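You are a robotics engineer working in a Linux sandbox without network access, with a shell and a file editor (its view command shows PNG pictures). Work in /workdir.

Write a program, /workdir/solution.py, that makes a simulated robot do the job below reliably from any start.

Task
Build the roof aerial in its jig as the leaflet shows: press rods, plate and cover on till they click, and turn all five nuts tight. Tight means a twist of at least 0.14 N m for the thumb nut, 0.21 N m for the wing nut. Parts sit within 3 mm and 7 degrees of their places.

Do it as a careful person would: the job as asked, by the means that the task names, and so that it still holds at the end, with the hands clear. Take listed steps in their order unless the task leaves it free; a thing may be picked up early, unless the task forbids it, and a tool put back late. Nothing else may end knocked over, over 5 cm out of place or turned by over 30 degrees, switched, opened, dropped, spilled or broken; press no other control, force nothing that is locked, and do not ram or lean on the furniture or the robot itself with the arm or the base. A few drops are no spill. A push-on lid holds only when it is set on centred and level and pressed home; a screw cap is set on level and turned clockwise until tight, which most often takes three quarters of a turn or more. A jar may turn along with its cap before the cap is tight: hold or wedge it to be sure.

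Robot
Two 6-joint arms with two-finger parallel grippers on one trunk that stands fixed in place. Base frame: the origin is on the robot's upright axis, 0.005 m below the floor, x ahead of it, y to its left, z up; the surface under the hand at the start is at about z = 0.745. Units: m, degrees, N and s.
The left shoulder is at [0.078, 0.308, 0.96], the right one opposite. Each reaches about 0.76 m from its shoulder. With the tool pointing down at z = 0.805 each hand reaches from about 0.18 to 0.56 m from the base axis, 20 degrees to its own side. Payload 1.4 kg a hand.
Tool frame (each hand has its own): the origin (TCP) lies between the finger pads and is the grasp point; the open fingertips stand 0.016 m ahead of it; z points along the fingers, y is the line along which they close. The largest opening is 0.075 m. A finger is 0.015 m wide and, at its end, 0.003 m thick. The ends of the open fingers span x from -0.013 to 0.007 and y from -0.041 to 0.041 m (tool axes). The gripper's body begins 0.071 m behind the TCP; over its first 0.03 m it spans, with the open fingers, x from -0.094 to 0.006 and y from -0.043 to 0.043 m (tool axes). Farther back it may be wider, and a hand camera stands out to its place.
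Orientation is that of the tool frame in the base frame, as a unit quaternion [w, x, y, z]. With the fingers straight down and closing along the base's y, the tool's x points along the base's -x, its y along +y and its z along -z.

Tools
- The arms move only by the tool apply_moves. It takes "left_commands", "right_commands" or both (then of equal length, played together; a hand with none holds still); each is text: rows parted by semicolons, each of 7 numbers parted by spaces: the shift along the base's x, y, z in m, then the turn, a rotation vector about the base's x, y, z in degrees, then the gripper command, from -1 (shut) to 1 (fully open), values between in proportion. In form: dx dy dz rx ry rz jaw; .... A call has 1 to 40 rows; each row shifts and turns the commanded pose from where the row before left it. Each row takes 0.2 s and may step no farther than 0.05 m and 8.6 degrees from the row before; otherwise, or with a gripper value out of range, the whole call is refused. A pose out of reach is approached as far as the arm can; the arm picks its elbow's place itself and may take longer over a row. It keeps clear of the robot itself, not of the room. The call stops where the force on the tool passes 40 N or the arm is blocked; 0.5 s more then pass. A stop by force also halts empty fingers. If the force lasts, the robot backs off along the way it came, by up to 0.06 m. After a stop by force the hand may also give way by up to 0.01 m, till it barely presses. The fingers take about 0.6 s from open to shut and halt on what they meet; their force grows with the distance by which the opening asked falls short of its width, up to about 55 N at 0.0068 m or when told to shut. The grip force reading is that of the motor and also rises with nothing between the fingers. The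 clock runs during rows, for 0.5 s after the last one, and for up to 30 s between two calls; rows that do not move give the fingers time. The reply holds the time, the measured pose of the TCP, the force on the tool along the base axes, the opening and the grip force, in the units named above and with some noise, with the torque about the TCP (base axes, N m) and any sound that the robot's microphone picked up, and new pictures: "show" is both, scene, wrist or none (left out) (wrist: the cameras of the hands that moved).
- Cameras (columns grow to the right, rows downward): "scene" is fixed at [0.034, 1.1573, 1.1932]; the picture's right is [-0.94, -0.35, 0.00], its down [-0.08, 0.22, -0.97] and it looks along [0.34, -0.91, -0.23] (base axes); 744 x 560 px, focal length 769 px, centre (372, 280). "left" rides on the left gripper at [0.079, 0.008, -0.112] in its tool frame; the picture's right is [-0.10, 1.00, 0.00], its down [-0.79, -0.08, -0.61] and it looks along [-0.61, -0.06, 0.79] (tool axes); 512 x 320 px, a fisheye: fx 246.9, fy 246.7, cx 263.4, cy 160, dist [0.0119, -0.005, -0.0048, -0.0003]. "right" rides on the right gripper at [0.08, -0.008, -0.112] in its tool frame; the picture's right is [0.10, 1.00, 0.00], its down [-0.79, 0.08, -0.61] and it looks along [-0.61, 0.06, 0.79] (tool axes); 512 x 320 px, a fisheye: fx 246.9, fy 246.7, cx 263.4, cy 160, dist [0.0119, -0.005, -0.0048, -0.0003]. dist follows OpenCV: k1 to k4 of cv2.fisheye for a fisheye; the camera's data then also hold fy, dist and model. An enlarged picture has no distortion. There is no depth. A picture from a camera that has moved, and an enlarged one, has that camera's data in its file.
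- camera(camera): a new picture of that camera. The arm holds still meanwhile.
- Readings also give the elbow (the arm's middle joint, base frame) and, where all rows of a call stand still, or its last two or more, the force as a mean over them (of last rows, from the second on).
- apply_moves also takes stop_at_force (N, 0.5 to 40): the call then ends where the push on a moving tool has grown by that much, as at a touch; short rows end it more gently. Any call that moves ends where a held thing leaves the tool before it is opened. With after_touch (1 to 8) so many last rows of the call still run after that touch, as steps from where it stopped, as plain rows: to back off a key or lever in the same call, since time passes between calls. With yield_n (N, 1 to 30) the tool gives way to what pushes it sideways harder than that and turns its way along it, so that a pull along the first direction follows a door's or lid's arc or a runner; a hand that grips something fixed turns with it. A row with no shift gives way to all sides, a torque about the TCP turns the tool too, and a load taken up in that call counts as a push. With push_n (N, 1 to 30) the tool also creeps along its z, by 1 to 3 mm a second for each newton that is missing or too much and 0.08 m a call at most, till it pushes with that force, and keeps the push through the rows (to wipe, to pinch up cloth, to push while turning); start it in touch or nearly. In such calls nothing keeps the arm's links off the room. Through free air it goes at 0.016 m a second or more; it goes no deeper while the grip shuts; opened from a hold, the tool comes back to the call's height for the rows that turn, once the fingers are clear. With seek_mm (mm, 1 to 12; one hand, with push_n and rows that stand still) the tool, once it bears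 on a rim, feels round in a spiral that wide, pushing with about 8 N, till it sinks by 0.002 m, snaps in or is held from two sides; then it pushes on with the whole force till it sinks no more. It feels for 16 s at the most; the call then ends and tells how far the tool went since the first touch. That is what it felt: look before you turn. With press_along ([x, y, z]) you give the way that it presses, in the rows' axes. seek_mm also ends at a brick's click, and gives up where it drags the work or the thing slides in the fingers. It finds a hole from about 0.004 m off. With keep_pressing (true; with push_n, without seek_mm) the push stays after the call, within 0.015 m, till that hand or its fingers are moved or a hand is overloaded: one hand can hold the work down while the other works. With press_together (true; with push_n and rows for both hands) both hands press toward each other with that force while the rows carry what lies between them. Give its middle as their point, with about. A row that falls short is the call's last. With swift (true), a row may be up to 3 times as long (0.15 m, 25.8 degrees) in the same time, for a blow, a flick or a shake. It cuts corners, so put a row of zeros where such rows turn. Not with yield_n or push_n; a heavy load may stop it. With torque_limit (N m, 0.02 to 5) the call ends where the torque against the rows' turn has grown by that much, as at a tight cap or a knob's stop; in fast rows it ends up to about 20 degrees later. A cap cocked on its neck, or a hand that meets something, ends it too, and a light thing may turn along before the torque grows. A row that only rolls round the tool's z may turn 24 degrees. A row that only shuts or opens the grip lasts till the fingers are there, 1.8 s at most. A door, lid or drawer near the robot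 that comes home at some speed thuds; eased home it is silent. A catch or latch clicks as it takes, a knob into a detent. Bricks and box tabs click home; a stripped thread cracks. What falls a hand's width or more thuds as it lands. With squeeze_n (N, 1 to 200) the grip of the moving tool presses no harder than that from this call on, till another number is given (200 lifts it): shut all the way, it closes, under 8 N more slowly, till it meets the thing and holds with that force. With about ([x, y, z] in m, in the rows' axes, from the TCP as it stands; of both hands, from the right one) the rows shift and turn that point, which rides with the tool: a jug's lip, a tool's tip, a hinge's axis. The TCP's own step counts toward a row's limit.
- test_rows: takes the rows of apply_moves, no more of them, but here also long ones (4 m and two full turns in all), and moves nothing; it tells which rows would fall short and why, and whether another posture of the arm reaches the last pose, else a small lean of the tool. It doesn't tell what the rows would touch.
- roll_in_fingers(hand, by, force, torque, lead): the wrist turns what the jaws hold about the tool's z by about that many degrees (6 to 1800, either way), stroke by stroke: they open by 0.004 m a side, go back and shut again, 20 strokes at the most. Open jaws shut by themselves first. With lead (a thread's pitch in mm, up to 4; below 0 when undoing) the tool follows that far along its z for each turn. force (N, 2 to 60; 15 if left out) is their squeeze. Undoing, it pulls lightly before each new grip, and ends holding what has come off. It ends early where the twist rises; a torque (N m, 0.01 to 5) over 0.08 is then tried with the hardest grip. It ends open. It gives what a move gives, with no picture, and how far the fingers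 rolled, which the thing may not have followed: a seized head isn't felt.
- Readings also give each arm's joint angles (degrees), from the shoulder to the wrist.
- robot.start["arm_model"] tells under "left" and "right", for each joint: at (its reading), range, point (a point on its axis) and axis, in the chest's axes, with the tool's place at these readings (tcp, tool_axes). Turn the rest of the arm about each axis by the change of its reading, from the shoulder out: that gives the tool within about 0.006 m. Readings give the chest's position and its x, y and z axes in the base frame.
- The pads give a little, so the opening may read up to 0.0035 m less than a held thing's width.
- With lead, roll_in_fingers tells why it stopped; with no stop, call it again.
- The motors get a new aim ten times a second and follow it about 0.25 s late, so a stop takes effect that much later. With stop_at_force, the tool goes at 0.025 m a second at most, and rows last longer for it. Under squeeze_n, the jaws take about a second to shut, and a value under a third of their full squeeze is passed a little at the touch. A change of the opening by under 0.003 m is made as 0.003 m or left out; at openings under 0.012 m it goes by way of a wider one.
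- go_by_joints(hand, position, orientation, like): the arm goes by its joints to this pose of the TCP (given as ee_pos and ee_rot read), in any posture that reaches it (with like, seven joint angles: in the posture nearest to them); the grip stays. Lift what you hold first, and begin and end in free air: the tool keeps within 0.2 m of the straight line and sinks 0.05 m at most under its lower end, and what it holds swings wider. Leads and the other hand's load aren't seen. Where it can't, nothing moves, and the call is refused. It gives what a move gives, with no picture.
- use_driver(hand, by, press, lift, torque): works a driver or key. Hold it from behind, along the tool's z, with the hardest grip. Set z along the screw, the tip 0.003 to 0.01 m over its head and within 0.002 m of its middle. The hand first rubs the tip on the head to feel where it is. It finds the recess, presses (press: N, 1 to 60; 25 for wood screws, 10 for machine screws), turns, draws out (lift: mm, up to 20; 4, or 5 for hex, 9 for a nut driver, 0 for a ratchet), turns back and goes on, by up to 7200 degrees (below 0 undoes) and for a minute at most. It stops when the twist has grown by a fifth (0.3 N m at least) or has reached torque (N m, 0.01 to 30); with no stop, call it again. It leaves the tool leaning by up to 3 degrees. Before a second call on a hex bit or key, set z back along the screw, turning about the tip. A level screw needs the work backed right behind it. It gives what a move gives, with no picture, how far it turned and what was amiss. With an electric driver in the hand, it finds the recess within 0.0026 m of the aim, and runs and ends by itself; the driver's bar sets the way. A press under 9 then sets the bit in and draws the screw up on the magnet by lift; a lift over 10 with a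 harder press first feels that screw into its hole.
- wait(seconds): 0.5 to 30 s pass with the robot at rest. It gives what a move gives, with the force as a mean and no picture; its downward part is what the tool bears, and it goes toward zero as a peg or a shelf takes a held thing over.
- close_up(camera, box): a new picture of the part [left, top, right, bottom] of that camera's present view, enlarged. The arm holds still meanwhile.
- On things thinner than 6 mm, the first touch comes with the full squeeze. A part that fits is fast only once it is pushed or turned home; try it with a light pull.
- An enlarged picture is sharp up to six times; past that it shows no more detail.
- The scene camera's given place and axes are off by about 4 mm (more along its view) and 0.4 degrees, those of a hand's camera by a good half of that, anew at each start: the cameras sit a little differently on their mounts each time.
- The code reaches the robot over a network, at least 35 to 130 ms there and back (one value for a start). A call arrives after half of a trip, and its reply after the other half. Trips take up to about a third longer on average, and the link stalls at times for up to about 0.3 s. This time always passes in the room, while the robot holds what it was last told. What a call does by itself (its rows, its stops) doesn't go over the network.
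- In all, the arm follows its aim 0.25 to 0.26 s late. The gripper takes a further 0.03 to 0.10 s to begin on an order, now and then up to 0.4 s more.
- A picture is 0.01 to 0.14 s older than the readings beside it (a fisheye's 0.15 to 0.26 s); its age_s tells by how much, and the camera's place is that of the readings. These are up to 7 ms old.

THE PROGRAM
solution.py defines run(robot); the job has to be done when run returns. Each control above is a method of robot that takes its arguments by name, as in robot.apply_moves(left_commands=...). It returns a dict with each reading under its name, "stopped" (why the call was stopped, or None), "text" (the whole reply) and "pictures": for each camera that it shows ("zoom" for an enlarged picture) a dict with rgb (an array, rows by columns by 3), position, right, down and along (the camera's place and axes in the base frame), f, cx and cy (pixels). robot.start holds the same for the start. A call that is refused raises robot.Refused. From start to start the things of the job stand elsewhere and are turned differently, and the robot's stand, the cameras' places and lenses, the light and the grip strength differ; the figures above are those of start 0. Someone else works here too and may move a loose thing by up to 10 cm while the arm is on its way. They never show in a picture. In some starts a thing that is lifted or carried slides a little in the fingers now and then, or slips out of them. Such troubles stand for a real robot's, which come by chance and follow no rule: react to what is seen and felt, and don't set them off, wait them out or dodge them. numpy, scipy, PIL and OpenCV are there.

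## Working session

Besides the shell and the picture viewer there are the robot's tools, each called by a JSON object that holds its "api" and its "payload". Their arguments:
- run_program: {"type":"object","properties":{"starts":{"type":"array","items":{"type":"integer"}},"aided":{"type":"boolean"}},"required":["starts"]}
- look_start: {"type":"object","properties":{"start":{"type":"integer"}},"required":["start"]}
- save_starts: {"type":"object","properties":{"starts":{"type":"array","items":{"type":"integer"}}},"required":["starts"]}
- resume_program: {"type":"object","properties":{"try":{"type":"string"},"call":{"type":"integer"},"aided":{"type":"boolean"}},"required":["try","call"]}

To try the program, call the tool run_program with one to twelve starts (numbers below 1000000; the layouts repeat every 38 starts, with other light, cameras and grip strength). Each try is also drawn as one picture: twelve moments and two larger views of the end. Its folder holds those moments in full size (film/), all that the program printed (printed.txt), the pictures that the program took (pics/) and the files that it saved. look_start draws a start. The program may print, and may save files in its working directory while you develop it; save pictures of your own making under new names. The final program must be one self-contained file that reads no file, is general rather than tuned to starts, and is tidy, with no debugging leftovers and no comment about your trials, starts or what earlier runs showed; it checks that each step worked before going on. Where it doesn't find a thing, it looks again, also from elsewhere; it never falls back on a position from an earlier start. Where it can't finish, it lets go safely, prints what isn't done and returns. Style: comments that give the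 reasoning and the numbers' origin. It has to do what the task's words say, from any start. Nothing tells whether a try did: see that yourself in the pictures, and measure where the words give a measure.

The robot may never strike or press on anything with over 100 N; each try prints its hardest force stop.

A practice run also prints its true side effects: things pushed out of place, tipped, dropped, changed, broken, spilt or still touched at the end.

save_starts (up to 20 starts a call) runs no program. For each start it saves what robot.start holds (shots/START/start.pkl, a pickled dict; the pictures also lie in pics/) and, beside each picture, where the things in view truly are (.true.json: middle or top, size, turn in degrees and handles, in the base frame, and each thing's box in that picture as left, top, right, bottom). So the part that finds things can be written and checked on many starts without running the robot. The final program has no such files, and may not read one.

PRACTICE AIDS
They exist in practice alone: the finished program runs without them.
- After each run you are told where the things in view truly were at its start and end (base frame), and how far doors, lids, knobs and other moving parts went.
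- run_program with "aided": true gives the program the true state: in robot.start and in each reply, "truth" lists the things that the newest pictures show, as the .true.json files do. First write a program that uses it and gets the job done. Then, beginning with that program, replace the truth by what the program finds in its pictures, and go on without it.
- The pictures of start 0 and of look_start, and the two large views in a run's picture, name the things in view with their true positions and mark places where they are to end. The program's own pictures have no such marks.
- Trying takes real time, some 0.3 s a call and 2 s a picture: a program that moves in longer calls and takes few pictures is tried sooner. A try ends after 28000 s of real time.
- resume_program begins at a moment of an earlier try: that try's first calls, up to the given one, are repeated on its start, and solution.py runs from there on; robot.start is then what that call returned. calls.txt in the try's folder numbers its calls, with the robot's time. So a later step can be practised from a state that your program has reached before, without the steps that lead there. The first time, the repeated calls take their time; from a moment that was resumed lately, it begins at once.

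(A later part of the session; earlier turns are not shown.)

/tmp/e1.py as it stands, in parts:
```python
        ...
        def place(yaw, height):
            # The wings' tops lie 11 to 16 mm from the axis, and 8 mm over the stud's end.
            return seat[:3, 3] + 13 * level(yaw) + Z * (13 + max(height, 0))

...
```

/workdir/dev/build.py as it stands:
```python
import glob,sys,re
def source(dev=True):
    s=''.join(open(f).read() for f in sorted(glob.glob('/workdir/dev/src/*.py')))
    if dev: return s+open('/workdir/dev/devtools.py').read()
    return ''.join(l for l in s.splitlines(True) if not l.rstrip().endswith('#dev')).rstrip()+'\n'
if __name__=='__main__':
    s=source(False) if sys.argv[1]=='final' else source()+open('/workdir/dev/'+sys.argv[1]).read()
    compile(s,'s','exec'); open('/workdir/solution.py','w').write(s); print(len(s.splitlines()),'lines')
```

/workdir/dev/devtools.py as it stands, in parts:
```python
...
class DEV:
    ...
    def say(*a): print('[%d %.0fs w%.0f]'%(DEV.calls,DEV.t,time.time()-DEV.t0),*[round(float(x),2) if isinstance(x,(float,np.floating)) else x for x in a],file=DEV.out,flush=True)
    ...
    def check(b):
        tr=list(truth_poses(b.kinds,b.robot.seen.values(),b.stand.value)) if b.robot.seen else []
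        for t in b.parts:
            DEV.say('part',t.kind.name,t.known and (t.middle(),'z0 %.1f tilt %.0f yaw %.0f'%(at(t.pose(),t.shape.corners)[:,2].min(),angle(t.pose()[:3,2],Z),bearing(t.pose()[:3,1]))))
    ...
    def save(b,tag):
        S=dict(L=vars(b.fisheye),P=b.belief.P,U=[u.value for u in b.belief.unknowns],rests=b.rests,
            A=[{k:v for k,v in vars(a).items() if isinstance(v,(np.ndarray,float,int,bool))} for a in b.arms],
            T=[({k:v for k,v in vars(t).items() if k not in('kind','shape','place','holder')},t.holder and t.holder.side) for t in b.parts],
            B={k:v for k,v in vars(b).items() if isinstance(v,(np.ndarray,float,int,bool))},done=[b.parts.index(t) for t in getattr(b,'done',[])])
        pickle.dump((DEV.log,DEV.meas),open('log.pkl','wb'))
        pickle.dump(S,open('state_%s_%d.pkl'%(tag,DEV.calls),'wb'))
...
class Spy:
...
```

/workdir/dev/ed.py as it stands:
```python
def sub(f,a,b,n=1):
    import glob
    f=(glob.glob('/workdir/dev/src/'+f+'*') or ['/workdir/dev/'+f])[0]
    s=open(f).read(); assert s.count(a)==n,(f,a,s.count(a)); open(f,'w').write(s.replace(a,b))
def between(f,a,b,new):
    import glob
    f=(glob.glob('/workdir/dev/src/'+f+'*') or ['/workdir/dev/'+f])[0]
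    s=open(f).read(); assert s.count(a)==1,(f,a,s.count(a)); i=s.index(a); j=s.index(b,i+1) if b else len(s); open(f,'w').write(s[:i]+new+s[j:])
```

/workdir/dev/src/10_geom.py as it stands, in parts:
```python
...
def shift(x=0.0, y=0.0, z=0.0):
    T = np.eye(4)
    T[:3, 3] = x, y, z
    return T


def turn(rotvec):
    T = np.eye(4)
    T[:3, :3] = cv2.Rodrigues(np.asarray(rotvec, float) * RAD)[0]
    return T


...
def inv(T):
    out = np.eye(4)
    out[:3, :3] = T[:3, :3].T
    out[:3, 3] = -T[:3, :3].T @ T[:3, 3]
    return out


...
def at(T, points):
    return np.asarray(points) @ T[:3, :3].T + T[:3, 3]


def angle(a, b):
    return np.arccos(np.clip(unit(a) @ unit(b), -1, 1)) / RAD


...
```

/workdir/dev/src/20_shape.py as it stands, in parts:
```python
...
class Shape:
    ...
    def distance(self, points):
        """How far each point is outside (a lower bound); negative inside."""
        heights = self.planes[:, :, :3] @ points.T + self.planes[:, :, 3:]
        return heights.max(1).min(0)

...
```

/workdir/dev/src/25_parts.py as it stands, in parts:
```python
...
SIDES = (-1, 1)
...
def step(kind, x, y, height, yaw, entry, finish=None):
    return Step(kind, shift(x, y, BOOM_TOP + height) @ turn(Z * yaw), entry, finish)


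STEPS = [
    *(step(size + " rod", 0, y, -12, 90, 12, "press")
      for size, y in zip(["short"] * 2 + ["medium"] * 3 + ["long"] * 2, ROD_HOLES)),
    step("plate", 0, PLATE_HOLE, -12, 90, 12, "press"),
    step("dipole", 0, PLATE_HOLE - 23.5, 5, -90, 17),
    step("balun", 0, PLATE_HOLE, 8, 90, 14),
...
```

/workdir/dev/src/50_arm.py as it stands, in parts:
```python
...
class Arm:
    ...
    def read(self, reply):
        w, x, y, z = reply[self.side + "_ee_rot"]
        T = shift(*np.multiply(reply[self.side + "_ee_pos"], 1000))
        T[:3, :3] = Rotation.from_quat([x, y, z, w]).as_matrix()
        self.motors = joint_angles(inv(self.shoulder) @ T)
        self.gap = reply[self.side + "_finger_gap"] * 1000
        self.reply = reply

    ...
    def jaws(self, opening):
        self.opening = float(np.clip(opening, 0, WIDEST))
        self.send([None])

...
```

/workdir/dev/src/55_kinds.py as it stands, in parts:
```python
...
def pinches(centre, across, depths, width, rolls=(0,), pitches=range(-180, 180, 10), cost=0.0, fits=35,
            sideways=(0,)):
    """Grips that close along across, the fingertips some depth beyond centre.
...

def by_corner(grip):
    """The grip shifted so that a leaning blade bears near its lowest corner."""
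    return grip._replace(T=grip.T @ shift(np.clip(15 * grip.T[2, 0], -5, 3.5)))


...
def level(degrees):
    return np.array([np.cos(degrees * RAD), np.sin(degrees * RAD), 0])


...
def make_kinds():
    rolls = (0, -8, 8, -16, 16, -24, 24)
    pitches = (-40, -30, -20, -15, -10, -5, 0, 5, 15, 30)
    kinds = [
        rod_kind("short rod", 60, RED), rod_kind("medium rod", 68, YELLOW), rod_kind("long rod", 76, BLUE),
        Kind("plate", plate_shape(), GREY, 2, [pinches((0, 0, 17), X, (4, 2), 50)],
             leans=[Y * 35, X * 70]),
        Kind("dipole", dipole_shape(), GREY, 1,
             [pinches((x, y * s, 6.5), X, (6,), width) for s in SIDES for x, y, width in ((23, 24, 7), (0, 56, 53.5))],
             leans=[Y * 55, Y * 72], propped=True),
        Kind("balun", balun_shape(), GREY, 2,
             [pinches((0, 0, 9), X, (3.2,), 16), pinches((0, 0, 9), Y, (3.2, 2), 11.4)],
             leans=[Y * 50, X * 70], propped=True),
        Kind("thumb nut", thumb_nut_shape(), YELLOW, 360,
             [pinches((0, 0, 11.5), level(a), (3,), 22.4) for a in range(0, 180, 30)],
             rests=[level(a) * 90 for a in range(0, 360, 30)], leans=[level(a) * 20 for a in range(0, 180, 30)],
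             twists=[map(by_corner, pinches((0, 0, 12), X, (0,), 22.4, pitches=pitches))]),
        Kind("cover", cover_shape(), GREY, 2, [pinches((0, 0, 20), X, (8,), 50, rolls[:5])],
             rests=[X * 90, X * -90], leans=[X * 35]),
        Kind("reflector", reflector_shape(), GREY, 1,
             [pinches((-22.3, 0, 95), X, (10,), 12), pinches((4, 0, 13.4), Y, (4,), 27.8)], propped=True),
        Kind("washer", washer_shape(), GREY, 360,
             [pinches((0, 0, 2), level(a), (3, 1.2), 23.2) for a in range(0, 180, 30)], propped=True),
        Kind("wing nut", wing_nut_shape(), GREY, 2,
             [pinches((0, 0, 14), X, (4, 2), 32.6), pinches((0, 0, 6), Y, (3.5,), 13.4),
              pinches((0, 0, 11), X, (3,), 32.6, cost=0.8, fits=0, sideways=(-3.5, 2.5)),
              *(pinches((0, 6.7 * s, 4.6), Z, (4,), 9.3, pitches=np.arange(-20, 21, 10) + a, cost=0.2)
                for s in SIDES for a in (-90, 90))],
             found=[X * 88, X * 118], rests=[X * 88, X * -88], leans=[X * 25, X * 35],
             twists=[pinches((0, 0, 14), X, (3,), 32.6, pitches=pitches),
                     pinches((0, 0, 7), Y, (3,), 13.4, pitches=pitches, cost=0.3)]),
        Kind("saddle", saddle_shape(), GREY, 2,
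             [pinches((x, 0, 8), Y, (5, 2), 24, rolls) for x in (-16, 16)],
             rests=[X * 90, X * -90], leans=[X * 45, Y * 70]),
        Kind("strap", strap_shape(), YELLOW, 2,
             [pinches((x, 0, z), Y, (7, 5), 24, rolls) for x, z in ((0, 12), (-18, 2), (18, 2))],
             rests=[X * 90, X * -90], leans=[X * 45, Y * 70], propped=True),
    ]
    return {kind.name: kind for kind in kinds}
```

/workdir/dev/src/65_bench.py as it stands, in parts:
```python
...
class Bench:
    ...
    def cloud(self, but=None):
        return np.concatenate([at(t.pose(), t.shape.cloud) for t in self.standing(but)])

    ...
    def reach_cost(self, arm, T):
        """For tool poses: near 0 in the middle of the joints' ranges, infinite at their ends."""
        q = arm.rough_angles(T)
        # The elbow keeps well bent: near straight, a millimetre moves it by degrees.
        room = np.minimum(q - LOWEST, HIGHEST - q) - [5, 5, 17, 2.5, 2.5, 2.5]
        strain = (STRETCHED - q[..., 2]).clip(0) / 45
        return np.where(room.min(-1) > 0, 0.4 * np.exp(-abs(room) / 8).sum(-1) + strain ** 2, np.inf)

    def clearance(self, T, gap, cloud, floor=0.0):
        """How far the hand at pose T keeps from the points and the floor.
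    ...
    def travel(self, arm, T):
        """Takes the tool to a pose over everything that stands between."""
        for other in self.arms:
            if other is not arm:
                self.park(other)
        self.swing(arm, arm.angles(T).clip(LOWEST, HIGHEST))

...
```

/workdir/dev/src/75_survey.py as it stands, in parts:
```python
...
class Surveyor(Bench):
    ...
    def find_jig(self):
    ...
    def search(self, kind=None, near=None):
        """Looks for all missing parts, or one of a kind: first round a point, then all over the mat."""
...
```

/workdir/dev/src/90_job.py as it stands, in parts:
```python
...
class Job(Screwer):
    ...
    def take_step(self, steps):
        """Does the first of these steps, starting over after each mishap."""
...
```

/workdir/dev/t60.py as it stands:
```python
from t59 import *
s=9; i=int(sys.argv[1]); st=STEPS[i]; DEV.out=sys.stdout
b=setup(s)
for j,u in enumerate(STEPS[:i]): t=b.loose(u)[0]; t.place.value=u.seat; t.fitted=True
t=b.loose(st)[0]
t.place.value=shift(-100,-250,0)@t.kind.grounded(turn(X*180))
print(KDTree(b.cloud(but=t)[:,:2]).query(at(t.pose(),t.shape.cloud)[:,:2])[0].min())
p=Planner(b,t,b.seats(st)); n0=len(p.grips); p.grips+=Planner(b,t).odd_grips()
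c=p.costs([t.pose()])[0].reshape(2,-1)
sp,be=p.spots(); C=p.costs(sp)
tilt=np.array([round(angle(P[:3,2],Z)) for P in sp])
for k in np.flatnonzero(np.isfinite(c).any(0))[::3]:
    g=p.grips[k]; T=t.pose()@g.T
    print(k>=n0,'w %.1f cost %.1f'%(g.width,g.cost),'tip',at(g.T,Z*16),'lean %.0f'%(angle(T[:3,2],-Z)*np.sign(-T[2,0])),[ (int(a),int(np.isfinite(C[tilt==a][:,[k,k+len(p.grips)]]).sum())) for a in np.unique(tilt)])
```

```bash
cd /workdir/dev; cat > e.py <<'E'
from ed import *
sub('55','''def by_corner(grip):''','''def from_below(centre, across, width):
    """Slanting grips for turning over a part that lies upside down."""
    return pinches(centre, across, (2,), width, pitches=[s * a for s in SIDES for a in range(110, 160, 10)], cost=0.8)


def by_corner(grip):''')
sub('55','''(3.2, 2), 11.4)],''','''(3.2, 2), 11.4),
              *(from_below((0, y, 1.5), X, 24) for y in (-22, 22))],''')
sub('55','''[pinches((0, 0, 11.5), level(a), (3,), 22.4) for a in range(0, 180, 30)],''','''[pinches((0, 0, 11.5), level(a), (3,), 22.4) for a in range(0, 180, 30)]
             + [from_below((0, 0, 8.5), level(a), 22.4) for a in range(0, 180, 30)],''')
sub('55','''24, rolls) for x in (-16, 16)],''','''24, rolls) for x in (-16, 16)]
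             + [from_below((x, 0, 5), Y, 24) for x in (-36, 36)],''')
sub('55','''leans=[Y * 55, Y * 72], propped''','''leans=[Y * 55], propped''')
E
python e.py; export LO=0.5
(timeout 570 python t59.py 9 9 10 16 > /tmp/a.txt 2>&1 &) ; timeout 570 python t59.py 2 9 10 16 > /tmp/b.txt 2>&1; sleep 5; cat /tmp/a.txt /tmp/b.txt
```

```text
balun down [0.0, 0.0, 1.0] no grip reaches the balun  7s
thumb nut down [-0.0, -0.0, 1.0] no grip reaches the thumb nut  36s
saddle down [0.0, 0.0, 1.0] ok sa:r0/0>(5,-398) sa:r40/70>(5,-388) sa:r0/0 20s
balun down [0.0, 0.0, 1.0] no grip reaches the balun  10s
thumb nut down [-0.0, -0.0, 1.0] no grip reaches the thumb nut  40s
saddle down [0.0, 0.0, 1.0] ok sa:r0/0>(-25,-398) sa:r50/60>(-85,-388) sa:r0/0 16s
```

```bash
cd /workdir/dev; sed -i 's/p.grips+=Planner(b,t).odd_grips()/pass/; s/\[::3\]//' t60.py; python t60.py 10 | grep "cost 0.8\|cost 1.8" | head -14;  python t60.py 9 | head -30; sed -n 1,60p src/50_arm.py
```

```text
False w 22.4 cost 0.8 tip [ 0.   1.  10.2] lean -30 [(0, 0), (20, 0), (90, 0)]
False w 22.4 cost 0.8 tip [ 0.  -1.5  9.8] lean 50 [(0, 0), (20, 0), (90, 63)]
False w 22.4 cost 0.8 tip [ 0.  -1.3 10. ] lean 40 [(0, 0), (20, 0), (90, 0)]
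False w 22.4 cost 0.8 tip [ 0.  -1.  10.2] lean 30 [(0, 0), (20, 0), (90, 0)]
False w 22.4 cost 0.8 tip [ 0.  -1.  10.2] lean -30 [(0, 0), (20, 0), (90, 0)]
False w 22.4 cost 0.8 tip [0.  1.5 9.8] lean 50 [(0, 0), (20, 0), (90, 64)]
False w 22.4 cost 0.8 tip [ 0.   1.3 10. ] lean 40 [(0, 0), (20, 0), (90, 0)]
False w 22.3 cost 0.8 tip [-0.5  0.9 10.2] lean -30 [(0, 0), (20, 0), (90, 0)]
False w 22.3 cost 0.8 tip [ 0.5 -0.9 10.2] lean 30 [(0, 0), (20, 0), (90, 0)]
False w 22.3 cost 0.8 tip [-0.8  1.3  9.8] lean 50 [(0, 0), (20, 0), (90, 66)]
False w 22.3 cost 0.8 tip [-0.9  0.5 10.2] lean -30 [(0, 0), (20, 0), (90, 0)]
False w 22.4 cost 0.8 tip [-1.   0.  10.2] lean -30 [(0, 0), (20, 0), (90, 0)]
False w 22.3 cost 0.8 tip [-0.9 -0.5 10.2] lean -30 [(0, 0), (20, 0), (90, 0)]
False w 22.3 cost 0.8 tip [1.3 0.8 9.8] lean 50 [(0, 0), (20, 0), (90, 62)]
52.36612237975923
False w 24.0 cost 0.8 tip [  0.  -20.7   3. ] lean -40 [(0, 0), (50, 0), (70, 0)]
False w 24.0 cost 0.8 tip [  0.  -21.    3.2] lean -30 [(0, 0), (50, 0), (70, 0)]
False w 24.0 cost 0.8 tip [  0.  -23.5   2.8] lean 50 [(0, 0), (50, 0), (70, 0)]
False w 24.0 cost 0.8 tip [  0.  -23.3   3. ] lean 40 [(0, 0), (50, 0), (70, 0)]
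False w 24.0 cost 0.8 tip [  0.  -23.    3.2] lean 30 [(0, 0), (50, 0), (70, 0)]
False w 24.0 cost 0.8 tip [  0.  -23.3   3. ] lean -40 [(0, 0), (50, 0), (70, 0)]
False w 24.0 cost 0.8 tip [  0.  -23.    3.2] lean -30 [(0, 0), (50, 0), (70, 0)]
False w 24.0 cost 0.8 tip [  0.  -20.5   2.8] lean 50 [(0, 0), (50, 0), (70, 34)]
False w 24.0 cost 0.8 tip [  0.  -20.7   3. ] lean 40 [(0, 0), (50, 0), (70, 0)]
False w 24.0 cost 0.8 tip [  0.  -21.    3.2] lean 30 [(0, 0), (50, 0), (70, 0)]
False w 24.0 cost 0.8 tip [ 0.  23.3  3. ] lean -40 [(0, 0), (50, 0), (70, 0)]
False w 24.0 cost 0.8 tip [ 0.  23.   3.2] lean -30 [(0, 0), (50, 0), (70, 0)]
False w 24.0 cost 0.8 tip [ 0.  20.5  2.8] lean 50 [(0, 0), (50, 0), (70, 36)]
False w 24.0 cost 0.8 tip [ 0.  20.7  3. ] lean 40 [(0, 0), (50, 0), (70, 0)]
False w 24.0 cost 0.8 tip [ 0.  21.   3.2] lean 30 [(0, 0), (50, 0), (70, 0)]
False w 24.0 cost 0.8 tip [ 0.  20.7  3. ] lean -40 [(0, 0), (50, 0), (70, 0)]
False w 24.0 cost 0.8 tip [ 0.  21.   3.2] lean -30 [(0, 0), (50, 0), (70, 0)]
False w 24.0 cost 0.8 tip [ 0.  23.5  2.8] lean 50 [(0, 0), (50, 0), (70, 0)]
False w 24.0 cost 0.8 tip [ 0.  23.3  3. ] lean 40 [(0, 0), (50, 0), (70, 0)]
False w 24.0 cost 0.8 tip [ 0.  23.   3.2] lean 30 [(0, 0), (50, 0), (70, 0)]
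# ----------------------------------------------------------------------------
# The arms
# ----------------------------------------------------------------------------

# Each joint's place on the link before it and its axis, from robot.start["arm_model"].
LINKS = [((0, 0, 0), Z), ((20, 0, 0), Y), ((0, 0, 264), Y),
         ((-60, 0, 245), Y), ((0, 0, 74), -X), ((0, 0, 0), -Z)]
WRIST_TO_TCP = np.array([44, 0, 166.3])
# The joints' ranges less a little; the elbow is straight at 13.8 degrees.
LOWEST = np.array([-140, -85, 17, -87, -87, -117])
HIGHEST = np.array([140, 115, 160, 87, 87, 117])
# N m for each degree by which a joint is kept from its aim, from pressing on the mat.
STIFFNESS = np.array([80, 80, 80, 10, 10, 10]) * RAD
# The play by which a link trails its motor, and the links' masses (link, kg, place);
# both from fitting the camera's true poses to the readings.
BACKLASH = np.array([0.155, 0.02, 0.02, 0.02, 0.05, 0.05])
MASSES = [(1, 1.3, (0, 0, 130)), (2, 0.9, (-50, 0, 120)), (3, 0.45, (0, 0, 55)),
          (4, 0.36, (0, 0, 0)), (5, 0.7, (0, 0, 70))]
# By how much friction keeps an unloaded joint from its aim, from the readings at rest.
DEAD_BAND = np.array([0.39, 0.42, 0.35, 0.5, 0.58, 0.6])
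# A joint's miss that isn't worth a move, as each move comes with noise of its own.
NEAR_ENOUGH = np.array([0.04, 0.04, 0.04, 0.1, 0.12, 0.2])
# What that fit leaves unexplained at the tool.
SLACK = about(0.5, 0.1)

WIDEST = 75
EMPTY = 1  # a narrower gap holds nothing: a nut's wing, the thinnest thing here, reads 2
FINGERTIP = 16


def finger_piece(*sections):
    return Solid([(x, y, z) for z, back, thick in sections for x in (back, 6.5) for y in (0, thick)])


# The finger on the tool's +y side when shut: a blade that grows to a wide root.
FINGER = Shape([finger_piece((16, -5, 2.4), (0, -18, 5), (-12, -29, 7)),
                finger_piece((-12, -29, 7), (-42, -61, 16.5), (-55, -75, 20.5), (-68, -75, 20.5)),
                finger_piece((-42, -61, 16.5), (-53, -94.5, 20), (-68, -94.5, 20))], spacing=8)
# The gripper's body, the wrist, the camera's stalk and the camera.
PALM = Shape([box((-94.5, 6.5), 43, (-88, -63)), tube((-44, 0, -88), (-44, 0, -195), 31),
              box((-20, 80), 13, (-129, -115)), box((71, 105), 22, (-139, -105))], spacing=8)


def links(q):
    """The poses of the six links and of the tool, from the shoulder."""
    poses = [np.eye(4)]
    for (place, axis), a in zip(LINKS, q):
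        poses.append(poses[-1] @ shift(*place) @ turn(axis * a))
    return poses[1:] + [poses[-1] @ shift(*WRIST_TO_TCP)]


def jacobian(q):
    """The tool's nudge, in its own axes, for one degree of each joint."""
    *poses, tool = links(q)
    return np.array([carry(inv(tool) @ T)[:, 3:] @ axis for T, (_, axis) in zip(poses, LINKS)]).T


def gravity(q):
    """The torque (N m) that the arm's weight puts on each joint."""
    poses = np.array(links(q)[:6])
```

```bash
cd /workdir/dev; cat > e.py <<'E'
from ed import *
sub('55','''rests=[level(a) * 90 for a in range(0, 360, 30)], leans=[level(a) * 20 for''','''rests=[level(a) * 100 for a in range(0, 360, 30)], leans=[level(a) * 25 for''')
sub('55','''leans=[Y * 50, X * 70]''','''leans=[Y * 50, X * 75]''')
sub('55','''range(110, 160, 10)''','''range(130, 155, 5)''')
E
python e.py; export LO=0.5
(timeout 570 python t59.py 9 9 10 > /tmp/a.txt 2>&1 &) ; timeout 570 python t59.py 2 9 10 16 > /tmp/b.txt 2>&1; sleep 5; cat /tmp/a.txt /tmp/b.txt
```

```text
balun down [0.0, 0.0, 1.0] ok ba:l30/30>(75,362) ba:l50/55>(5,392) ba:l10/10 8s
thumb nut down [-0.0, -0.0, 1.0] ok th:l35/45>(-139,-191) th:r30/45>(-135,122) th:l10/10 7s
balun down [0.0, 0.0, 1.0] ok ba:r30/30>(75,-338) ba:r50/55>(-145,-358) ba:r10/10 10s
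thumb nut down [-0.0, -0.0, 1.0] ok th:r40/40>(-149,-131) th:r30/45>(-135,152) th:r20/20 11s
saddle down [0.0, 0.0, 1.0] ok sa:r0/0>(-25,-398) sa:r45/65>(-95,-288) sa:r0/0 17s
```

```bash
cd /workdir/dev; sed -n 60,343p src/50_arm.py; cat src/67_path.py
```

```text
    poses = np.array(links(q)[:6])
    axes = np.einsum("nij,nj->ni", poses[:, :3, :3], [axis for _, axis in LINKS])
    torque = np.zeros(6)
    for k, kg, place in MASSES:
        lever = (at(poses[k], place) - poses[:, :3, 3]) / 1000
        torque[:k + 1] += 9.8 * kg * (lever[:, 0] * axes[:, 1] - lever[:, 1] * axes[:, 0])[:k + 1]
    return torque


def joint_angles(T):
    """The angles for one or many tool poses; out of reach, the elbow comes out straight."""
    R = T[..., :3, :3]
    wrist = T[..., :3, 3] - R @ WRIST_TO_TCP
    q0 = np.arctan2(wrist[..., 1], wrist[..., 0])
    c, s = np.cos(q0)[..., None], np.sin(q0)[..., None]
    out, side = c * R[..., 0, :] + s * R[..., 1, :], c * R[..., 1, :] - s * R[..., 0, :]
    q4 = np.arcsin(side[..., 2].clip(-1, 1))
    q5 = np.arctan2(-side[..., 0], side[..., 1])
    pitch = (np.arctan2(out[..., 2], R[..., 2, 2]) + 1) % (2 * np.pi) - 1
    r = np.hypot(wrist[..., 0], wrist[..., 1]) - 20 - 74 * np.sin(pitch)
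    z = wrist[..., 2] - 74 * np.cos(pitch)
    upper, fore = 264, np.hypot(245, 60)
    bend = np.arccos(((r * r + z * z - upper ** 2 - fore ** 2) / (2 * upper * fore)).clip(-1, 1))
    q1 = np.arctan2(r, z) - np.arctan2(fore * np.sin(bend), upper + fore * np.cos(bend))
    q2 = bend + np.arctan2(60, 245)
    return np.stack([q0, q1, q2, pitch - q1 - q2, q4, q5], -1) / RAD


HOME = np.array([0, 15, 90, 75, 0, 0])
STRETCHED = 70  # with the elbow straighter than this, the readings get worse
HOME_SLOPES = links(HOME)[-1][:3, :3] @ jacobian(HOME)[:3]


def offsets(q):
    """The tool's shift (mm) that comes with a degree's error in each joint's zero.

    Camera measurements show that the tool's place reads true in the home posture whatever
    the zeros are, and that this offset's outward part fades as the elbow straightens.
    """
    heading, tilt = q[..., 0] * RAD, (q[..., 1] + (q[..., 2] - 13.8) / 2) * RAD
    out = np.stack([np.sin(tilt) * np.cos(heading), np.sin(tilt) * np.sin(heading), np.cos(tilt)], -1)
    faded = 0.019 * (STRETCHED - q[..., 2:3]).clip(0) * out
    return faded[..., None] * (out @ HOME_SLOPES)[..., None, :] - HOME_SLOPES


def rotation_of(columns):
    u, _, vt = np.linalg.svd(np.array(columns).T)
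    T = np.eye(4)
    T[:3, :3] = u @ vt
    return T


def eased(count):
    """Fractions of a way, closer together at both ends so that the soft arm doesn't swing."""
    steps = np.minimum(np.minimum(np.arange(count) + 1, count - np.arange(count) - 0.3), 2)
    return np.cumsum(steps) / steps.sum()


class Arm:
    """One arm: where its tool truly is, and moves to true poses in the world."""

    def __init__(self, robot, side, belief, jig, heard):
        self.robot, self.side, self.jig, self.heard = robot, side, jig, heard
        self.sign = s = 1 if side == "left" else -1
        self.shoulder = shift(60, 300 * s, 960)
        # The camera's given pose on the tool, to more digits than the data sheet has.
        place = (80.44, 8.36, -111.5) if s > 0 else (78.65, -8.27, -112.97)
        self.given_mount = shift(*place) @ rotation_of(
            [(-0.0975 * s, 0.9952, 0), (-0.7871, -0.0771 * s, -0.612), (-0.6091, -0.0597 * s, 0.7909)])
        # The readings are off by how the arm is bolted on, by each joint's zero and
        # by how far its gears give under load (degrees for each N m).
        self.root = Unknown(belief, self.shoulder, about(3.5, 0.6))
        self.zero = Unknown(belief, np.zeros(6), [0.5, 0.5, 0.5, 3, 3, 3])
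        self.give = Unknown(belief, np.array([0, 0.06, 0.06, 0.6, 1.4, 0]), [0, 0.03, 0.03, 0.3, 0.4, 0])
        self.mount = Unknown(belief, self.given_mount, about(2, 0.3))
        self.slack = Unknown(belief, np.eye(4), SLACK)
        self.aside = np.array([35 * s, 0, 88, 80, 0, 0])  # a posture out of the other arm's way
        self.mat = TEAL
        self.held = self.grip = None
        self.opening = WIDEST
        self.play = np.zeros(6)  # how far each link trails its motor
        self.trim = np.zeros(6)  # what has been learnt of each joint's droop
        self.motors = None
        self.read(robot.start)
        self.goal = self.q
        self.aim = self.shoulder @ links(self.q)[-1]
        self.adrift = False

    def read(self, reply):
        w, x, y, z = reply[self.side + "_ee_rot"]
        T = shift(*np.multiply(reply[self.side + "_ee_pos"], 1000))
        T[:3, :3] = Rotation.from_quat([x, y, z, w]).as_matrix()
        self.motors = joint_angles(inv(self.shoulder) @ T)
        self.gap = reply[self.side + "_finger_gap"] * 1000
        self.reply = reply

    @property
    def q(self):
        return self.motors - self.play

    def sag(self, q):
        return self.zero.value + self.give.value * gravity(q)

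    def stand(self):
        return inv(self.jig.value) @ self.root.value

    def reach(self, q):
        """The tool's true pose from the shoulder at these readings."""
        return shift(*offsets(q) @ self.zero.value) @ links(q + self.sag(q))[-1]

    def tool(self):
        q, T = self.q, self.reach(self.q)
        J = jacobian(q + self.sag(q)) @ (self.zero.J + gravity(q)[:, None] * self.give.J)
        J[:3] += T[:3, :3].T @ offsets(q) @ self.zero.J
        return self.jig.estimate().inverse() @ self.root.estimate() @ Estimate(T, J) @ self.slack.estimate()

    def camera(self):
        return self.tool() @ self.mount.estimate()

    def pose(self, q=None):
        return self.stand() @ self.reach(self.q if q is None else q) @ self.slack.value

    def rough_angles(self, T, sag=None, rounds=2):
        """The readings for one or many tool poses, to a degree or so."""
        T, sag = inv(self.stand()) @ T, self.zero.value if sag is None else sag
        place, q = T[..., :3, 3].copy(), HOME
        for _ in range(rounds):
            T[..., :3, 3] = place - offsets(q) @ self.zero.value
            q = joint_angles(T) - sag
        return q

    def angles(self, T):
        return self.rough_angles(T @ inv(self.slack.value), self.sag(self.rough_angles(T)), 5)

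    def send(self, aims, **options):
        """Plays one row for each set of joint angles; tells whether all of them ran."""
        rows, jaw = [], min(2 * self.opening / WIDEST - 1, 1)
        for q in aims:
            T = self.aim if q is None else self.shoulder @ links(q.clip(LOWEST, HIGHEST))[-1]
            size = max(norm((T - self.aim)[:3, 3]) / 49, norm(rotvec(T @ inv(self.aim))) / 8.5)
            for left in range(int(size / (3 if options.get("swift") else 1)) + 1, 0, -1):
                # The robot takes a row to 0.1 mm and 0.01 degrees; the aim follows what it takes.
                step = ((T - self.aim)[:3, 3] / left).round(1)
                spin = (rotvec(T @ inv(self.aim)) / left).round(2)
                self.aim = shift(*step) @ turn_about(self.aim[:3, 3], spin) @ self.aim
                rows.append(" ".join(f"{v:.4f}" for v in [*step / 1000, *spin, jaw]))
        for first in range(0, len(rows), 40):
            commands = {self.side + "_commands": ";".join(rows[first:first + 40])}
            if not self.take(self.robot.apply_moves(**commands, **options)):
                return False
        return True

    def listen(self, reply):
        self.heard += re.findall(r"\w+", " ".join(re.findall(r"heard:(.*)", reply["text"])))
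        return reply

    def take(self, reply):
        before = links(self.q)[-1]
        self.read(reply)
        moved = as_six(inv(before) @ links(self.q)[-1])
        self.slack.fade(0.98 * np.exp(-norm(moved[:3]) / 150 - norm(moved[3:]) / 40),
                        SLACK * (1 + max(STRETCHED - self.q[2], 0) / 18))
        self.listen(reply)
        short = bool(reply["stopped"]) or "out of reach" in reply["text"]
        if short:
            # The commanded pose is now known only roughly.
            self.goal, self.aim, self.adrift = self.q, self.shoulder @ links(self.q)[-1], True
        if self.held and self.gap < EMPTY:
            raise Mishap("it has slipped from the fingers")
        return not short

    def follow(self, goals, load=None, touching=False, urge=0, **options):
        """Goes through joint angles, aiming ahead by what friction holds back.

        load is a force and torque (N, N m, tool axes) for each goal, to bear on whatever is touched.
        urge is how much farther still to aim each joint that goes that way.
        """
        aims, q, play = [], self.q, self.play
        turning_point, heading = q, np.zeros(6)
        for k, goal in enumerate(goals):
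            # A joint that is near enough gets an aim in the middle of its dead band, and so rests.
            way = np.sign(goal - q) * (abs(goal - q) > NEAR_ENOUGH)
            turning_point = np.where(way * heading < 0, q, turning_point)
            q, play, heading = np.where(way, [goal, BACKLASH * way, way], [q, play, heading])
            band = DEAD_BAND + 0.065 * abs(gravity(goal)) + (urge * way).clip(0)
            aims.append(q + play + band * way + self.trim)
            if load is not None:
                aims[-1] += (load[k] / about(1000 * RAD, 1)) @ jacobian(goal) * (1 / STIFFNESS + self.give.value)
        self.goal = goals[-1]
        first = self.q  #dev
        done = self.send(aims, **options)
        # A link stays where it last turned round till its motor has taken up the play.
        self.play = (self.motors - turning_point).clip(-BACKLASH, BACKLASH)
        DEV.log.append(dict(side=self.side, n=len(goals), first=first, goal=self.goal, q=self.q, trim=self.trim.copy(), touch=touching or load is not None, swift=options.get('swift'), call=DEV.calls))  #dev
        if done and not touching and load is None and not options:
            self.trim = (self.trim + 0.06 * (q + play - self.motors).clip(-0.6, 0.6)).clip(-0.5, 0.5)
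        return done

    def glide(self, *poses, pace=12, **options):
        """Goes in straight lines through poses, by about pace mm a row."""
        goals, start = [], self.pose()
        for T in poses:
            way = as_six(inv(start) @ T)
            count = max(norm(way[:3]) / pace, norm(way[3:]) / 7)
            goals += [self.angles(start @ nudge(way * t)) for t in eased(int(count * 1.3) + 1)]
            start = T
        # The last row is doubled, so that the arm is at rest for the next picture.
        return self.follow(goals + goals[-1:], **options)

    def bear_down(self, poses, forces, point, **options):
        """Goes through poses, a row each, pressing down with so many newtons at a point of the tool."""
        pushes = [-force * T[2, :3] for T, force in zip(poses, forces)]
        load = [np.r_[push, np.cross(point / 1000, push)] for push in pushes]
        return self.follow([self.angles(T) for T in poses], load, **options)

    def swing(self, *stops, speed=1):
        """Goes quickly through free air, by way of joint angles."""
        goals, start = [], self.q
        for stop in stops:
            way = jacobian((start + stop) / 2) @ (stop - start)
            count = max(norm(way[:3]) / 42, norm(way[3:]) / 18, abs(stop - start)[:5].max() / 8)
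            goals += [start + (stop - start) * t for t in eased(int(count / speed + 2.2))]
            start = stop
        return self.follow(goals, swift=True)

    def settle(self, T, sideways, upright, points=(Z * FINGERTIP,), tries=6, **options):
        """Closes in on a pose till these points of the tool miss it by no more than so many mm."""
        urge = 0
        for _ in range(tries):
            miss = at(self.pose(), points) - at(T, points)
            if norm(miss[:, :2], axis=1).max() < sideways and abs(miss[:, 2].mean()) < upright:
                break
            # A joint that friction has stopped short wouldn't stir for the same aim again.
            short = (self.goal - self.q).clip(-0.35, 0.35)
            urge = urge * (urge * short > 0) + 0.6 * short
            self.glide(T, urge=urge, **options)
        DEV.say("   settle", _, (at(self.pose(), points) - at(T, points)).ravel())  #dev

    def is_caught(self):
        """Whether the tool is twice as far from its goal as it ever stays in free air."""
        return norm((self.pose() - self.pose(self.goal))[:3, 3]) > 14

    def regain(self):
        """Sets the commanded pose outright after a call that was cut short; in free air only."""
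        if self.adrift:
            x, y, z, w = Rotation.from_matrix(self.aim[:3, :3]).as_quat()
            try:
                self.adrift = not self.take(self.robot.go_by_joints(
                    hand=self.side, position=list(self.aim[:3, 3] / 1000), orientation=[w, x, y, z],
                    like=self.reply[self.side + "_joint angles"]))
            except self.robot.Refused:
                pass

    def jaws(self, opening):
        self.opening = float(np.clip(opening, 0, WIDEST))
        self.send([None])

    def grips(self, grip):
        """Whether the shut fingers are as far apart as they should be for a grip."""
        return max(EMPTY, grip.width - 6) < self.gap < grip.width + 3

    def snap(self, frame=None):
        """A picture from the hand camera, enlarged to a frame if one is given."""
        if frame is None:
            reply = self.robot.camera(camera=self.side)
        else:
            reply = self.robot.close_up(camera=self.side, box=[int(v) for v in frame])
        data = self.listen(reply)["pictures"][self.side if frame is None else "zoom"]
        # The camera's data hold the tool's reading to one more digit than a move's reply.
        given = shift(*np.multiply(data["position"], 1000)) @ rotation_of(
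            [data["right"], data["down"], data["along"]])
        self.motors = joint_angles(inv(self.shoulder) @ given @ inv(self.given_mount))
        return Picture(data)

    def hides(self, points, margin=2.5):
        """Which points, in the camera's axes, lie behind the gripper."""
        points, eye = at(self.mount.value, points), self.mount.value[:3, 3]
        hidden = PALM.hides(points, eye, margin, 1)
        for s in SIDES:
            mirror, apart = np.array([1, s, 1]), Y * self.gap / 2
            hidden |= FINGER.hides(points * mirror - apart, eye * mirror - apart, margin)
        return hidden



WIDE_BERTH = 22  # mm of room for a swing at full speed, in which the soft arm cuts corners
SWEEP = np.array([8, 8, 5, 4, 3, 2])  # about how many mm a degree of each joint moves the hand


class Pathfinder:
    """Finds joint angles by way of which an arm gets to others without touching anything."""

    def __init__(self, bench, arm, end):
        self.bench, self.arm, self.start, self.end = bench, arm, arm.goal, end
        self.cloud = bench.cloud()[::2]

    def room(self, q, margin):
        """How far the arm, its hand and what that holds keep from everything."""
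        arm, T = self.arm, self.arm.pose(q)
        gap = arm.gap if arm.held else (max if margin == WIDE_BERTH else min)(arm.gap, arm.opening)
        room = min(self.bench.clearance(T, gap, self.cloud), 2 * self.bench.elbow_room(arm, T, self.cloud, q) + 12)
        if arm.held:
            P, shape = T @ arm.held.place.value, arm.held.shape
            near = self.cloud[norm(self.cloud - at(P, shape.middle), axis=1) < shape.radius + margin]
            room = min(at(P, shape.corners)[:, 2].min(), shape.distance(at(inv(P), near)).min(initial=room))
        return room

    def leg_test(self, margin):
        """A function that tells whether a leg keeps a margin; near the way's ends, less will do."""
        def palm(q):
            return at(self.arm.pose(q), PALM.corners[::4])

        ends = [(palm(q), min(self.room(q, margin), 2) - 3) for q in (self.start, self.end)]

        def need(q):
            here = palm(q)
            return min(margin, *(least + norm(here - end, axis=1).mean() * margin / 65 for end, least in ends))

        def is_clear(a, b):
            steps = np.linspace(b, a, int(abs(b - a) @ SWEEP / (margin + 5)) + 2, endpoint=False)
            return all(self.room(q, margin) >= need(q) for k in (0, 2, 1, 3) for q in steps[k::4])

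        return is_clear

    def angles(self, T):
        return self.arm.angles(T).clip(LOWEST + [3, 3, 17, 3, 3, 3], HIGHEST - 3)

    def raised(self, q, height):
        T = self.arm.pose(q)
        inward = (self.arm.stand() - T)[:3, 3] * [1, 1, 0]
        lift = Z + unit(inward) * np.clip((norm(inward) - 330) / 500, -0.3, 0.5)
        return self.angles(shift(*lift * (height - T[2, 3])) @ T) if height > T[2, 3] + 5 else q

    def overhead(self, is_clear):
        """Yields the straight way and those up, over and down, as far as they are clear."""
        start, end = self.start, self.end
        ways = [[end]]
        for height in (100, 130, 160, 200, 250, 300):
            a, b = self.raised(start, height), self.raised(end, height)
            ways += [[self.raised((start + end) / 2, height), end], [a, b, end],
                     [a, self.raised((a + b) / 2, height + 20), b, end]]
        for way in ways:
            way = [q for q, last in zip(way, [start, *way]) if q is not last]
            if all(map(is_clear, [start, *way], way)):
                yield way

    def winding(self, is_clear):
        """Yields the ways that come of growing trees of random legs from both ends till they meet."""
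        random = np.random.default_rng(0)
        trees = [[self.start]], [[self.end]]
        for k in range(1500):
            own, other = trees[k % 2], trees[1 - k % 2]
            branch = own[random.integers(len(own), size=2).max()]
            T = self.arm.pose(branch[-1] + (HOME - branch[-1]) * random.uniform(0, 0.15, 6))
            q = self.angles(shift(*random.normal(Z * 20, 25)) @ T @ turn(random.normal(0, 8, 3)))
            if is_clear(branch[-1], q):
                own.append(branch + [q])
                meeting = min(other[-8:], key=lambda stops: abs(stops[-1] - q) @ SWEEP * random.uniform(1, 2))
                if is_clear(q, meeting[-1]):
                    stops = (own[-1] + meeting[::-1])[::-1 if k % 2 else 1]
                    kept = [0]
                    while kept[-1] < len(stops) - 1:
                        kept.append(next((n for n in range(len(stops) - 1, kept[-1] + 1, -1)
                                          if is_clear(stops[kept[-1]], stops[n])), kept[-1] + 1))
                    yield [stops[n] for n in kept[1:]]

    def way(self):
        """The stops on a clear way, and the margin that it keeps."""
        for margin, ways in ((WIDE_BERTH, self.overhead), (10, self.overhead), (10, self.winding),
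                             (4, self.overhead), (3, self.winding)):
            for way in ways(self.leg_test(margin)):
                return way, margin
        raise GiveUp("no clear way for the arm")
```

```bash
cd /workdir/dev; cat > r11.py <<'E'
class Clumsy(Job):
    "Development only: lets go of each kind once on the way, to exercise the recovery."
    dropped=set()
    def insert(b,t,seat,step):
        if step.kind in b.dropped: return Job.insert(b,t,seat,step)
        b.dropped.add(step.kind); arm=t.holder; rng=np.random.default_rng(DEV.calls)
        for _ in range(300):
            P=shift(rng.uniform(-120,0),seat[1,3]+rng.uniform(-80,80),rng.uniform(85,110))@turn(level(rng.uniform(0,360))*rng.uniform(0,35))@turn(Z*rng.uniform(0,360))
            T=P@inv(t.place.value)
            if np.isfinite(b.reach_cost(arm,T)) and t.shape.distance(at(inv(P),b.cloud())).min()>15 and b.clearance(T,60,b.cloud())>10: break
        DEV.say('DROP',step.kind,P[:3,3],angle(P[:3,2],Z))
        b.travel(arm,T); arm.jaws(arm.gap+8); arm.jaws(0)
        Job.insert(b,t,seat,step)
def run(robot):
    DEV.out=open('out.txt','w')
    import traceback,glob
    b=Clumsy(Spy(robot)); s=int(os.getcwd().split('start')[-1])
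    C=eval(open('/workdir/dev/conf').read()); DEV.fast=True
    try:
        b.find_jig(); b.search(); b.surveyed=True; DEV.check(b); DEV.save(b,'s')
        steps=[STEPS[k] for k in C['steps'][s]]
        for k in range(len(steps)):
            DEV.say('STEP',k,steps[k].kind); DEV.limit=time.time()+C.get('limit',1500)
            try: b.take_step(steps[k:])
            except (GiveUp,RuntimeError) as e:
                DEV.say('GiveUp',e); b.lost=None
                if steps[k].kind=='plate': raise
            DEV.save(b,'k%d'%k)
        DEV.say('FINISHED')
    except Exception: DEV.say(traceback.format_exc()); DEV.save(b,'x')
E
echo "dict(limit=700,steps={9:[16,17,7,8,9,10,12],2:[16,17,13,14,15,7,8,9,10,12]})" > conf; python build.py r11.py
```

```text
2692 lines
```

{"api": "run_program", "payload": {"starts": [9,2], "aided": true}}

```text
start 9: the program ran to its end; ended at 1435 s after 828 calls; force stops 1, the hardest at 42 N; side effects: ae boom was pushed out of place; ae boom was dropped, not set down; picture: runs/044_start9/film.png
truly, at the start (base frame, m): dipole loop middle [0.452, -0.322, 0.762], turned -89.0 degrees; balun board middle [0.574, 0.263, 0.763], turned 1.0 degrees; reflector grid middle [0.453, -0.401, 0.804], turned 91.0 degrees; nylon washer middle [0.368, -0.137, 0.758], turned -89.0 degrees; mast saddle middle [0.529, -0.193, 0.753], turned -89.0 degrees; mast strap middle [0.591, -0.192, 0.765], turned -89.0 degrees; short director rod middle [0.35, 0.434, 0.759], turned -89.0 degrees; short director rod middle [0.522, 0.362, 0.759], turned -89.0 degrees; medium director rod middle [0.352, 0.358, 0.759], turned -89.0 degrees; medium director rod middle [0.521, 0.4, 0.759], turned -89.0 degrees; medium director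 rod middle [0.388, 0.475, 0.754], turned 78.0 degrees; long director rod middle [0.351, 0.396, 0.759], turned -89.0 degrees; long director rod middle [0.52, 0.438, 0.759], turned -89.0 degrees; terminal plate middle [0.304, 0.237, 0.763], turned 1.0 degrees; thumb nut middle [0.513, 0.104, 0.754], turned -91.0 degrees; thumb nut middle [0.409, 0.078, 0.754], turned -163.0 degrees
truly, at the end (base frame, m): dipole loop middle [0.452, -0.322, 0.762], turned -89.0 degrees; balun board middle [0.574, 0.263, 0.763], turned 1.0 degrees; reflector grid middle [0.453, -0.401, 0.804], turned 91.0 degrees; nylon washer middle [0.359, -0.136, 0.757], turned -94.0 degrees; mast saddle middle [0.382, -0.04, 0.753], turned -89.0 degrees; mast strap middle [0.365, -0.141, 0.761], turned -6.0 degrees; short director rod middle [0.35, 0.434, 0.759], turned -89.0 degrees; short director rod middle [0.522, 0.362, 0.759], turned -89.0 degrees; medium director rod middle [0.352, 0.358, 0.759], turned -89.0 degrees; medium director rod middle [0.521, 0.4, 0.759], turned -89.0 degrees; medium director rod middle [0.388, 0.475, 0.754], turned 82.0 degrees; long director rod middle [0.351, 0.396, 0.759], turned -89.0 degrees; long director rod middle [0.52, 0.438, 0.759], turned -89.0 degrees; terminal plate middle [0.175, -0.101, 0.071], turned 52.0 degrees; thumb nut middle [0.513, 0.104, 0.754], turned -91.0 degrees; thumb nut middle [0.409, 0.078, 0.754], turned -163.0 degrees
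At the saddle: the fingers missed it.
At the saddle: it has moved.
At the saddle: the arm is stopped on its way.
At the saddle: it has moved.
At the saddle: it has slipped from the fingers.
At the saddle: it has fallen.
At the saddle: it isn't on the aerial.
At the saddle: it sits askew.
At the saddle: it has moved.
At the saddle: it sits askew.
At the saddle: it has moved.
At the saddle: it isn't on the aerial.
At the saddle: it isn't on the aerial.
At the strap: it has slipped from the fingers.
At the strap: it has fallen.
At the strap: it has moved.
At the strap: the fingers missed it.
At the strap: the fingers missed it.
At the strap: the fingers missed it.
At the strap: it has moved.
At the strap: the fingers missed it.
At the strap: it has moved.
At the strap: the fingers missed it.
At the strap: it has moved.
At the strap: the fingers missed it.
At the strap: the fingers missed it.
At the strap: the fingers missed it.
At the strap: it has moved.
At the strap: the fingers missed it.
At the strap: the fingers missed it.
At the strap: the fingers missed it.
At the strap: it has moved.
At the strap: it has moved.
At the plate: it has slipped from the fingers.
At the plate: it has fallen.
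At the plate: it has moved.
At the plate: it has moved.

start 2: the program ran to its end; ended at 2561 s after 1501 calls; force stops 0; side effects: ae cover is still touched; picture: runs/044_start2/film.png
truly, at the start (base frame, m): dipole loop middle [0.46, -0.386, 0.774], turned -92.0 degrees; balun board middle [0.616, 0.191, 0.775], turned -2.0 degrees; reflector grid middle [0.457, -0.465, 0.816], turned 88.0 degrees; nylon washer middle [0.387, -0.196, 0.77], turned -92.0 degrees; mast saddle middle [0.544, -0.262, 0.765], turned -92.0 degrees; mast strap middle [0.606, -0.264, 0.776], turned -92.0 degrees; short director rod middle [0.402, 0.375, 0.771], turned -92.0 degrees; short director rod middle [0.697, 0.276, 0.766], turned 40.0 degrees; medium director rod middle [0.4, 0.299, 0.771], turned -92.0 degrees; medium director rod middle [0.571, 0.331, 0.771], turned -92.0 degrees; medium director rod middle [0.404, 0.413, 0.771], turned -92.0 degrees; long director rod middle [0.401, 0.337, 0.771], turned -92.0 degrees; long director rod middle [0.572, 0.369, 0.771], turned -92.0 degrees; terminal plate middle [0.383, 0.222, 0.775], turned -20.0 degrees; thumb nut middle [0.594, 0.031, 0.766], turned -141.0 degrees; terminal cover middle [0.373, 0.026, 0.773], turned -88.0 degrees
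truly, at the end (base frame, m): dipole loop middle [0.185, 0.005, 0.05], turned -175.0 degrees; balun board middle [0.383, 0.016, 0.765], turned 98.0 degrees; reflector grid middle [0.403, -0.229, 0.824], turned 113.0 degrees; nylon washer middle [0.359, -0.233, 0.76], turned 57.0 degrees; mast saddle middle [0.463, -0.273, 0.811], turned 87.0 degrees; mast strap middle [0.464, -0.273, 0.826], turned -92.0 degrees; short director rod middle [0.402, 0.375, 0.771], turned -92.0 degrees; short director rod middle [0.697, 0.276, 0.766], turned 43.0 degrees; medium director rod middle [0.4, 0.299, 0.771], turned -92.0 degrees; medium director rod middle [0.571, 0.331, 0.771], turned -92.0 degrees; medium director rod middle [0.404, 0.413, 0.771], turned -92.0 degrees; long director rod middle [0.401, 0.337, 0.771], turned -92.0 degrees; long director rod middle [0.572, 0.369, 0.771], turned -92.0 degrees; terminal plate middle [0.472, -0.049, 0.809], turned -92.0 degrees; thumb nut middle [0.444, -0.037, 0.817], turned 31.0 degrees; thumb nut middle [0.594, 0.031, 0.766], turned -141.0 degrees
At the saddle: it has slipped from the fingers.
At the saddle: it has fallen.
At the saddle: it has slipped from the fingers.
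At the saddle: it has fallen.
At the strap: it has slipped from the fingers.
At the strap: it has fallen.
At the strap: it has slipped from the fingers.
At the strap: it has fallen.
At the reflector: it has slipped from the fingers.
At the reflector: it has fallen.
solution.py:1140: RuntimeWarning: invalid value encountered in scalar divide
  self.length, self.share = weights[keep].sum(), weights[keep].sum() / weights.sum()
At the reflector: it has moved.
At the washer: it has moved.
At the washer: it has moved.
At the washer: it has moved.
At the washer: it has slipped from the fingers.
At the washer: it has fallen.
At the wing nut: it lies otherwise than it seemed.
At the wing nut: it has slipped from the fingers.
At the wing nut: it has fallen.
At the plate: it has slipped from the fingers.
At the plate: it has fallen.
At the plate: the fingers missed it.
At the plate: it has moved.
At the dipole: it has slipped from the fingers.
At the dipole: it has fallen.
At the balun: it has slipped from the fingers.
At the balun: it has fallen.
At the balun: it has moved.
At the balun: it has moved.
At the balun: it has moved.
At the balun: it has moved.
At the thumb nut: it has moved.
At the thumb nut: it has moved.
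At the thumb nut: it has moved.
At the thumb nut: it has moved.
At the thumb nut: it has moved.
At the thumb nut: it has moved.
At the thumb nut: it has moved.
At the thumb nut: it has moved.
At the thumb nut: it has moved.
At the thumb nut: it has moved.
At the thumb nut: it has moved.
At the thumb nut: it has moved.
At the thumb nut: it has moved.
At the thumb nut: it has moved.
At the thumb nut: it has moved.
At the thumb nut: it has slipped from the fingers.
At the thumb nut: it has fallen.
At the cover: it has moved.
At the cover: it has slipped from the fingers.
At the cover: it has fallen.
At the cover: it has moved.
```

```bash
cd /workdir/dev; grep "part " ../runs/044_start9/out.txt | sed 's/  */ /g; s/array//' | cut -c1-110 | tail -14; grep -n "STEP\|MISHAP\|DROP\|!!" ../runs/044_start9/out.txt | head -24 | cut -c1-150
```

```text
[82 86s w143] part long rod (([ 84.7, 415.6, 13. ]), 'z0 -0.2 tilt 1 yaw -180')
[82 86s w143] part plate (([-134.5, 221.2, 17. ]), 'z0 -0.3 tilt 1 yaw -90')
[82 86s w143] part dipole (([ 3.4, -340.5, 15.5]), 'z0 10.4 tilt 0 yaw -0')
[82 86s w143] part balun (([134. , 240. , 15.3]), 'z0 8.2 tilt 0 yaw -90')
[82 86s w143] part thumb nut (([69.9, 83. , 8. ]), 'z0 -0.0 tilt 0 yaw 92')
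[82 86s w143] part thumb nut (([-33.6, 59.7, 8. ]), 'z0 -0.0 tilt 0 yaw 91')
[82 86s w143] part cover (([-128.7, -22.3, 15.1]), 'z0 -0.3 tilt 0 yaw -108')
[82 86s w143] part reflector (([ -0.1, -420. , 62.4]), 'z0 6.5 tilt 1 yaw 180')
[82 86s w143] part washer (([ -79.6, -153.9, 11.5]), 'z0 9.5 tilt 0 yaw 90')
[82 86s w143] part wing nut (([ 34.9, -101.1, 7. ]), 'z0 0.0 tilt 88 yaw 57')
[82 86s w143] part saddle (([ 76.7, -214.1, 6.8]), 'z0 -0.2 tilt 0 yaw -180')
[82 86s w143] part strap (([ 138.4, -215.6, 16.8]), 'z0 7.9 tilt 1 yaw -180')
[82 86s w143] part wing nut (([-134.6, -145.3, 7. ]), 'z0 0.0 tilt 88 yaw -66')
[82 86s w143] part wing nut (([-20. , -49.2, 7. ]), 'z0 0.0 tilt 88 yaw 21')
96:[82 86s w143] STEP 0 saddle
105:[91 105s w155] MISHAP the fingers missed it
110:[93 106s w156] MISHAP it has moved
133:[116 172s w280]   !! caught [ 0.4 -0.8  1.3 11.3 -2.3 -3.3]
137:[120 175s w288]   !! caught [ 0.4 -1.   1.5 11.1 -2.4 -3. ]
141:[124 178s w299]   !! caught [-0.2 -0.9  2.2 10.1 -1.4 -3.1]
143:[126 179s w303] MISHAP the arm is stopped on its way
145:[127 186s w326]   !! apply_moves ['stopped in row 24 (right hand): the force on the tool passed its limit at 42 N (the readings are from after the
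146:[127 186s w326]   !! caught [ 0.3 -0.   0.  -0.   0.   0. ]
153:[139 198s w362]   !! apply_moves ['heard: thud']
156:[140 198s w363] MISHAP it has moved
159:[141 204s w367]   !! apply_moves ['heard: thud']
172:[156 223s w393] DROP saddle [-103.4 -307.4   87.4] 8.95
174:[159 228s w399] MISHAP it has slipped from the fingers
175:[160 229s w400] MISHAP it has fallen
228:[208 314s w514] MISHAP it isn't on the aerial
254:[232 352s w565] MISHAP it sits askew
259:[234 355s w568] MISHAP it has moved
285:[256 387s w612] MISHAP it sits askew
290:[258 390s w616] MISHAP it has moved
335:[295 456s w704] MISHAP it isn't on the aerial
380:[337 528s w800] MISHAP it isn't on the aerial
400:[352 552s w843] STEP 1 strap
414:[371 577s w880] DROP strap [ -80.8 -167.1   95.6] 24.92
```

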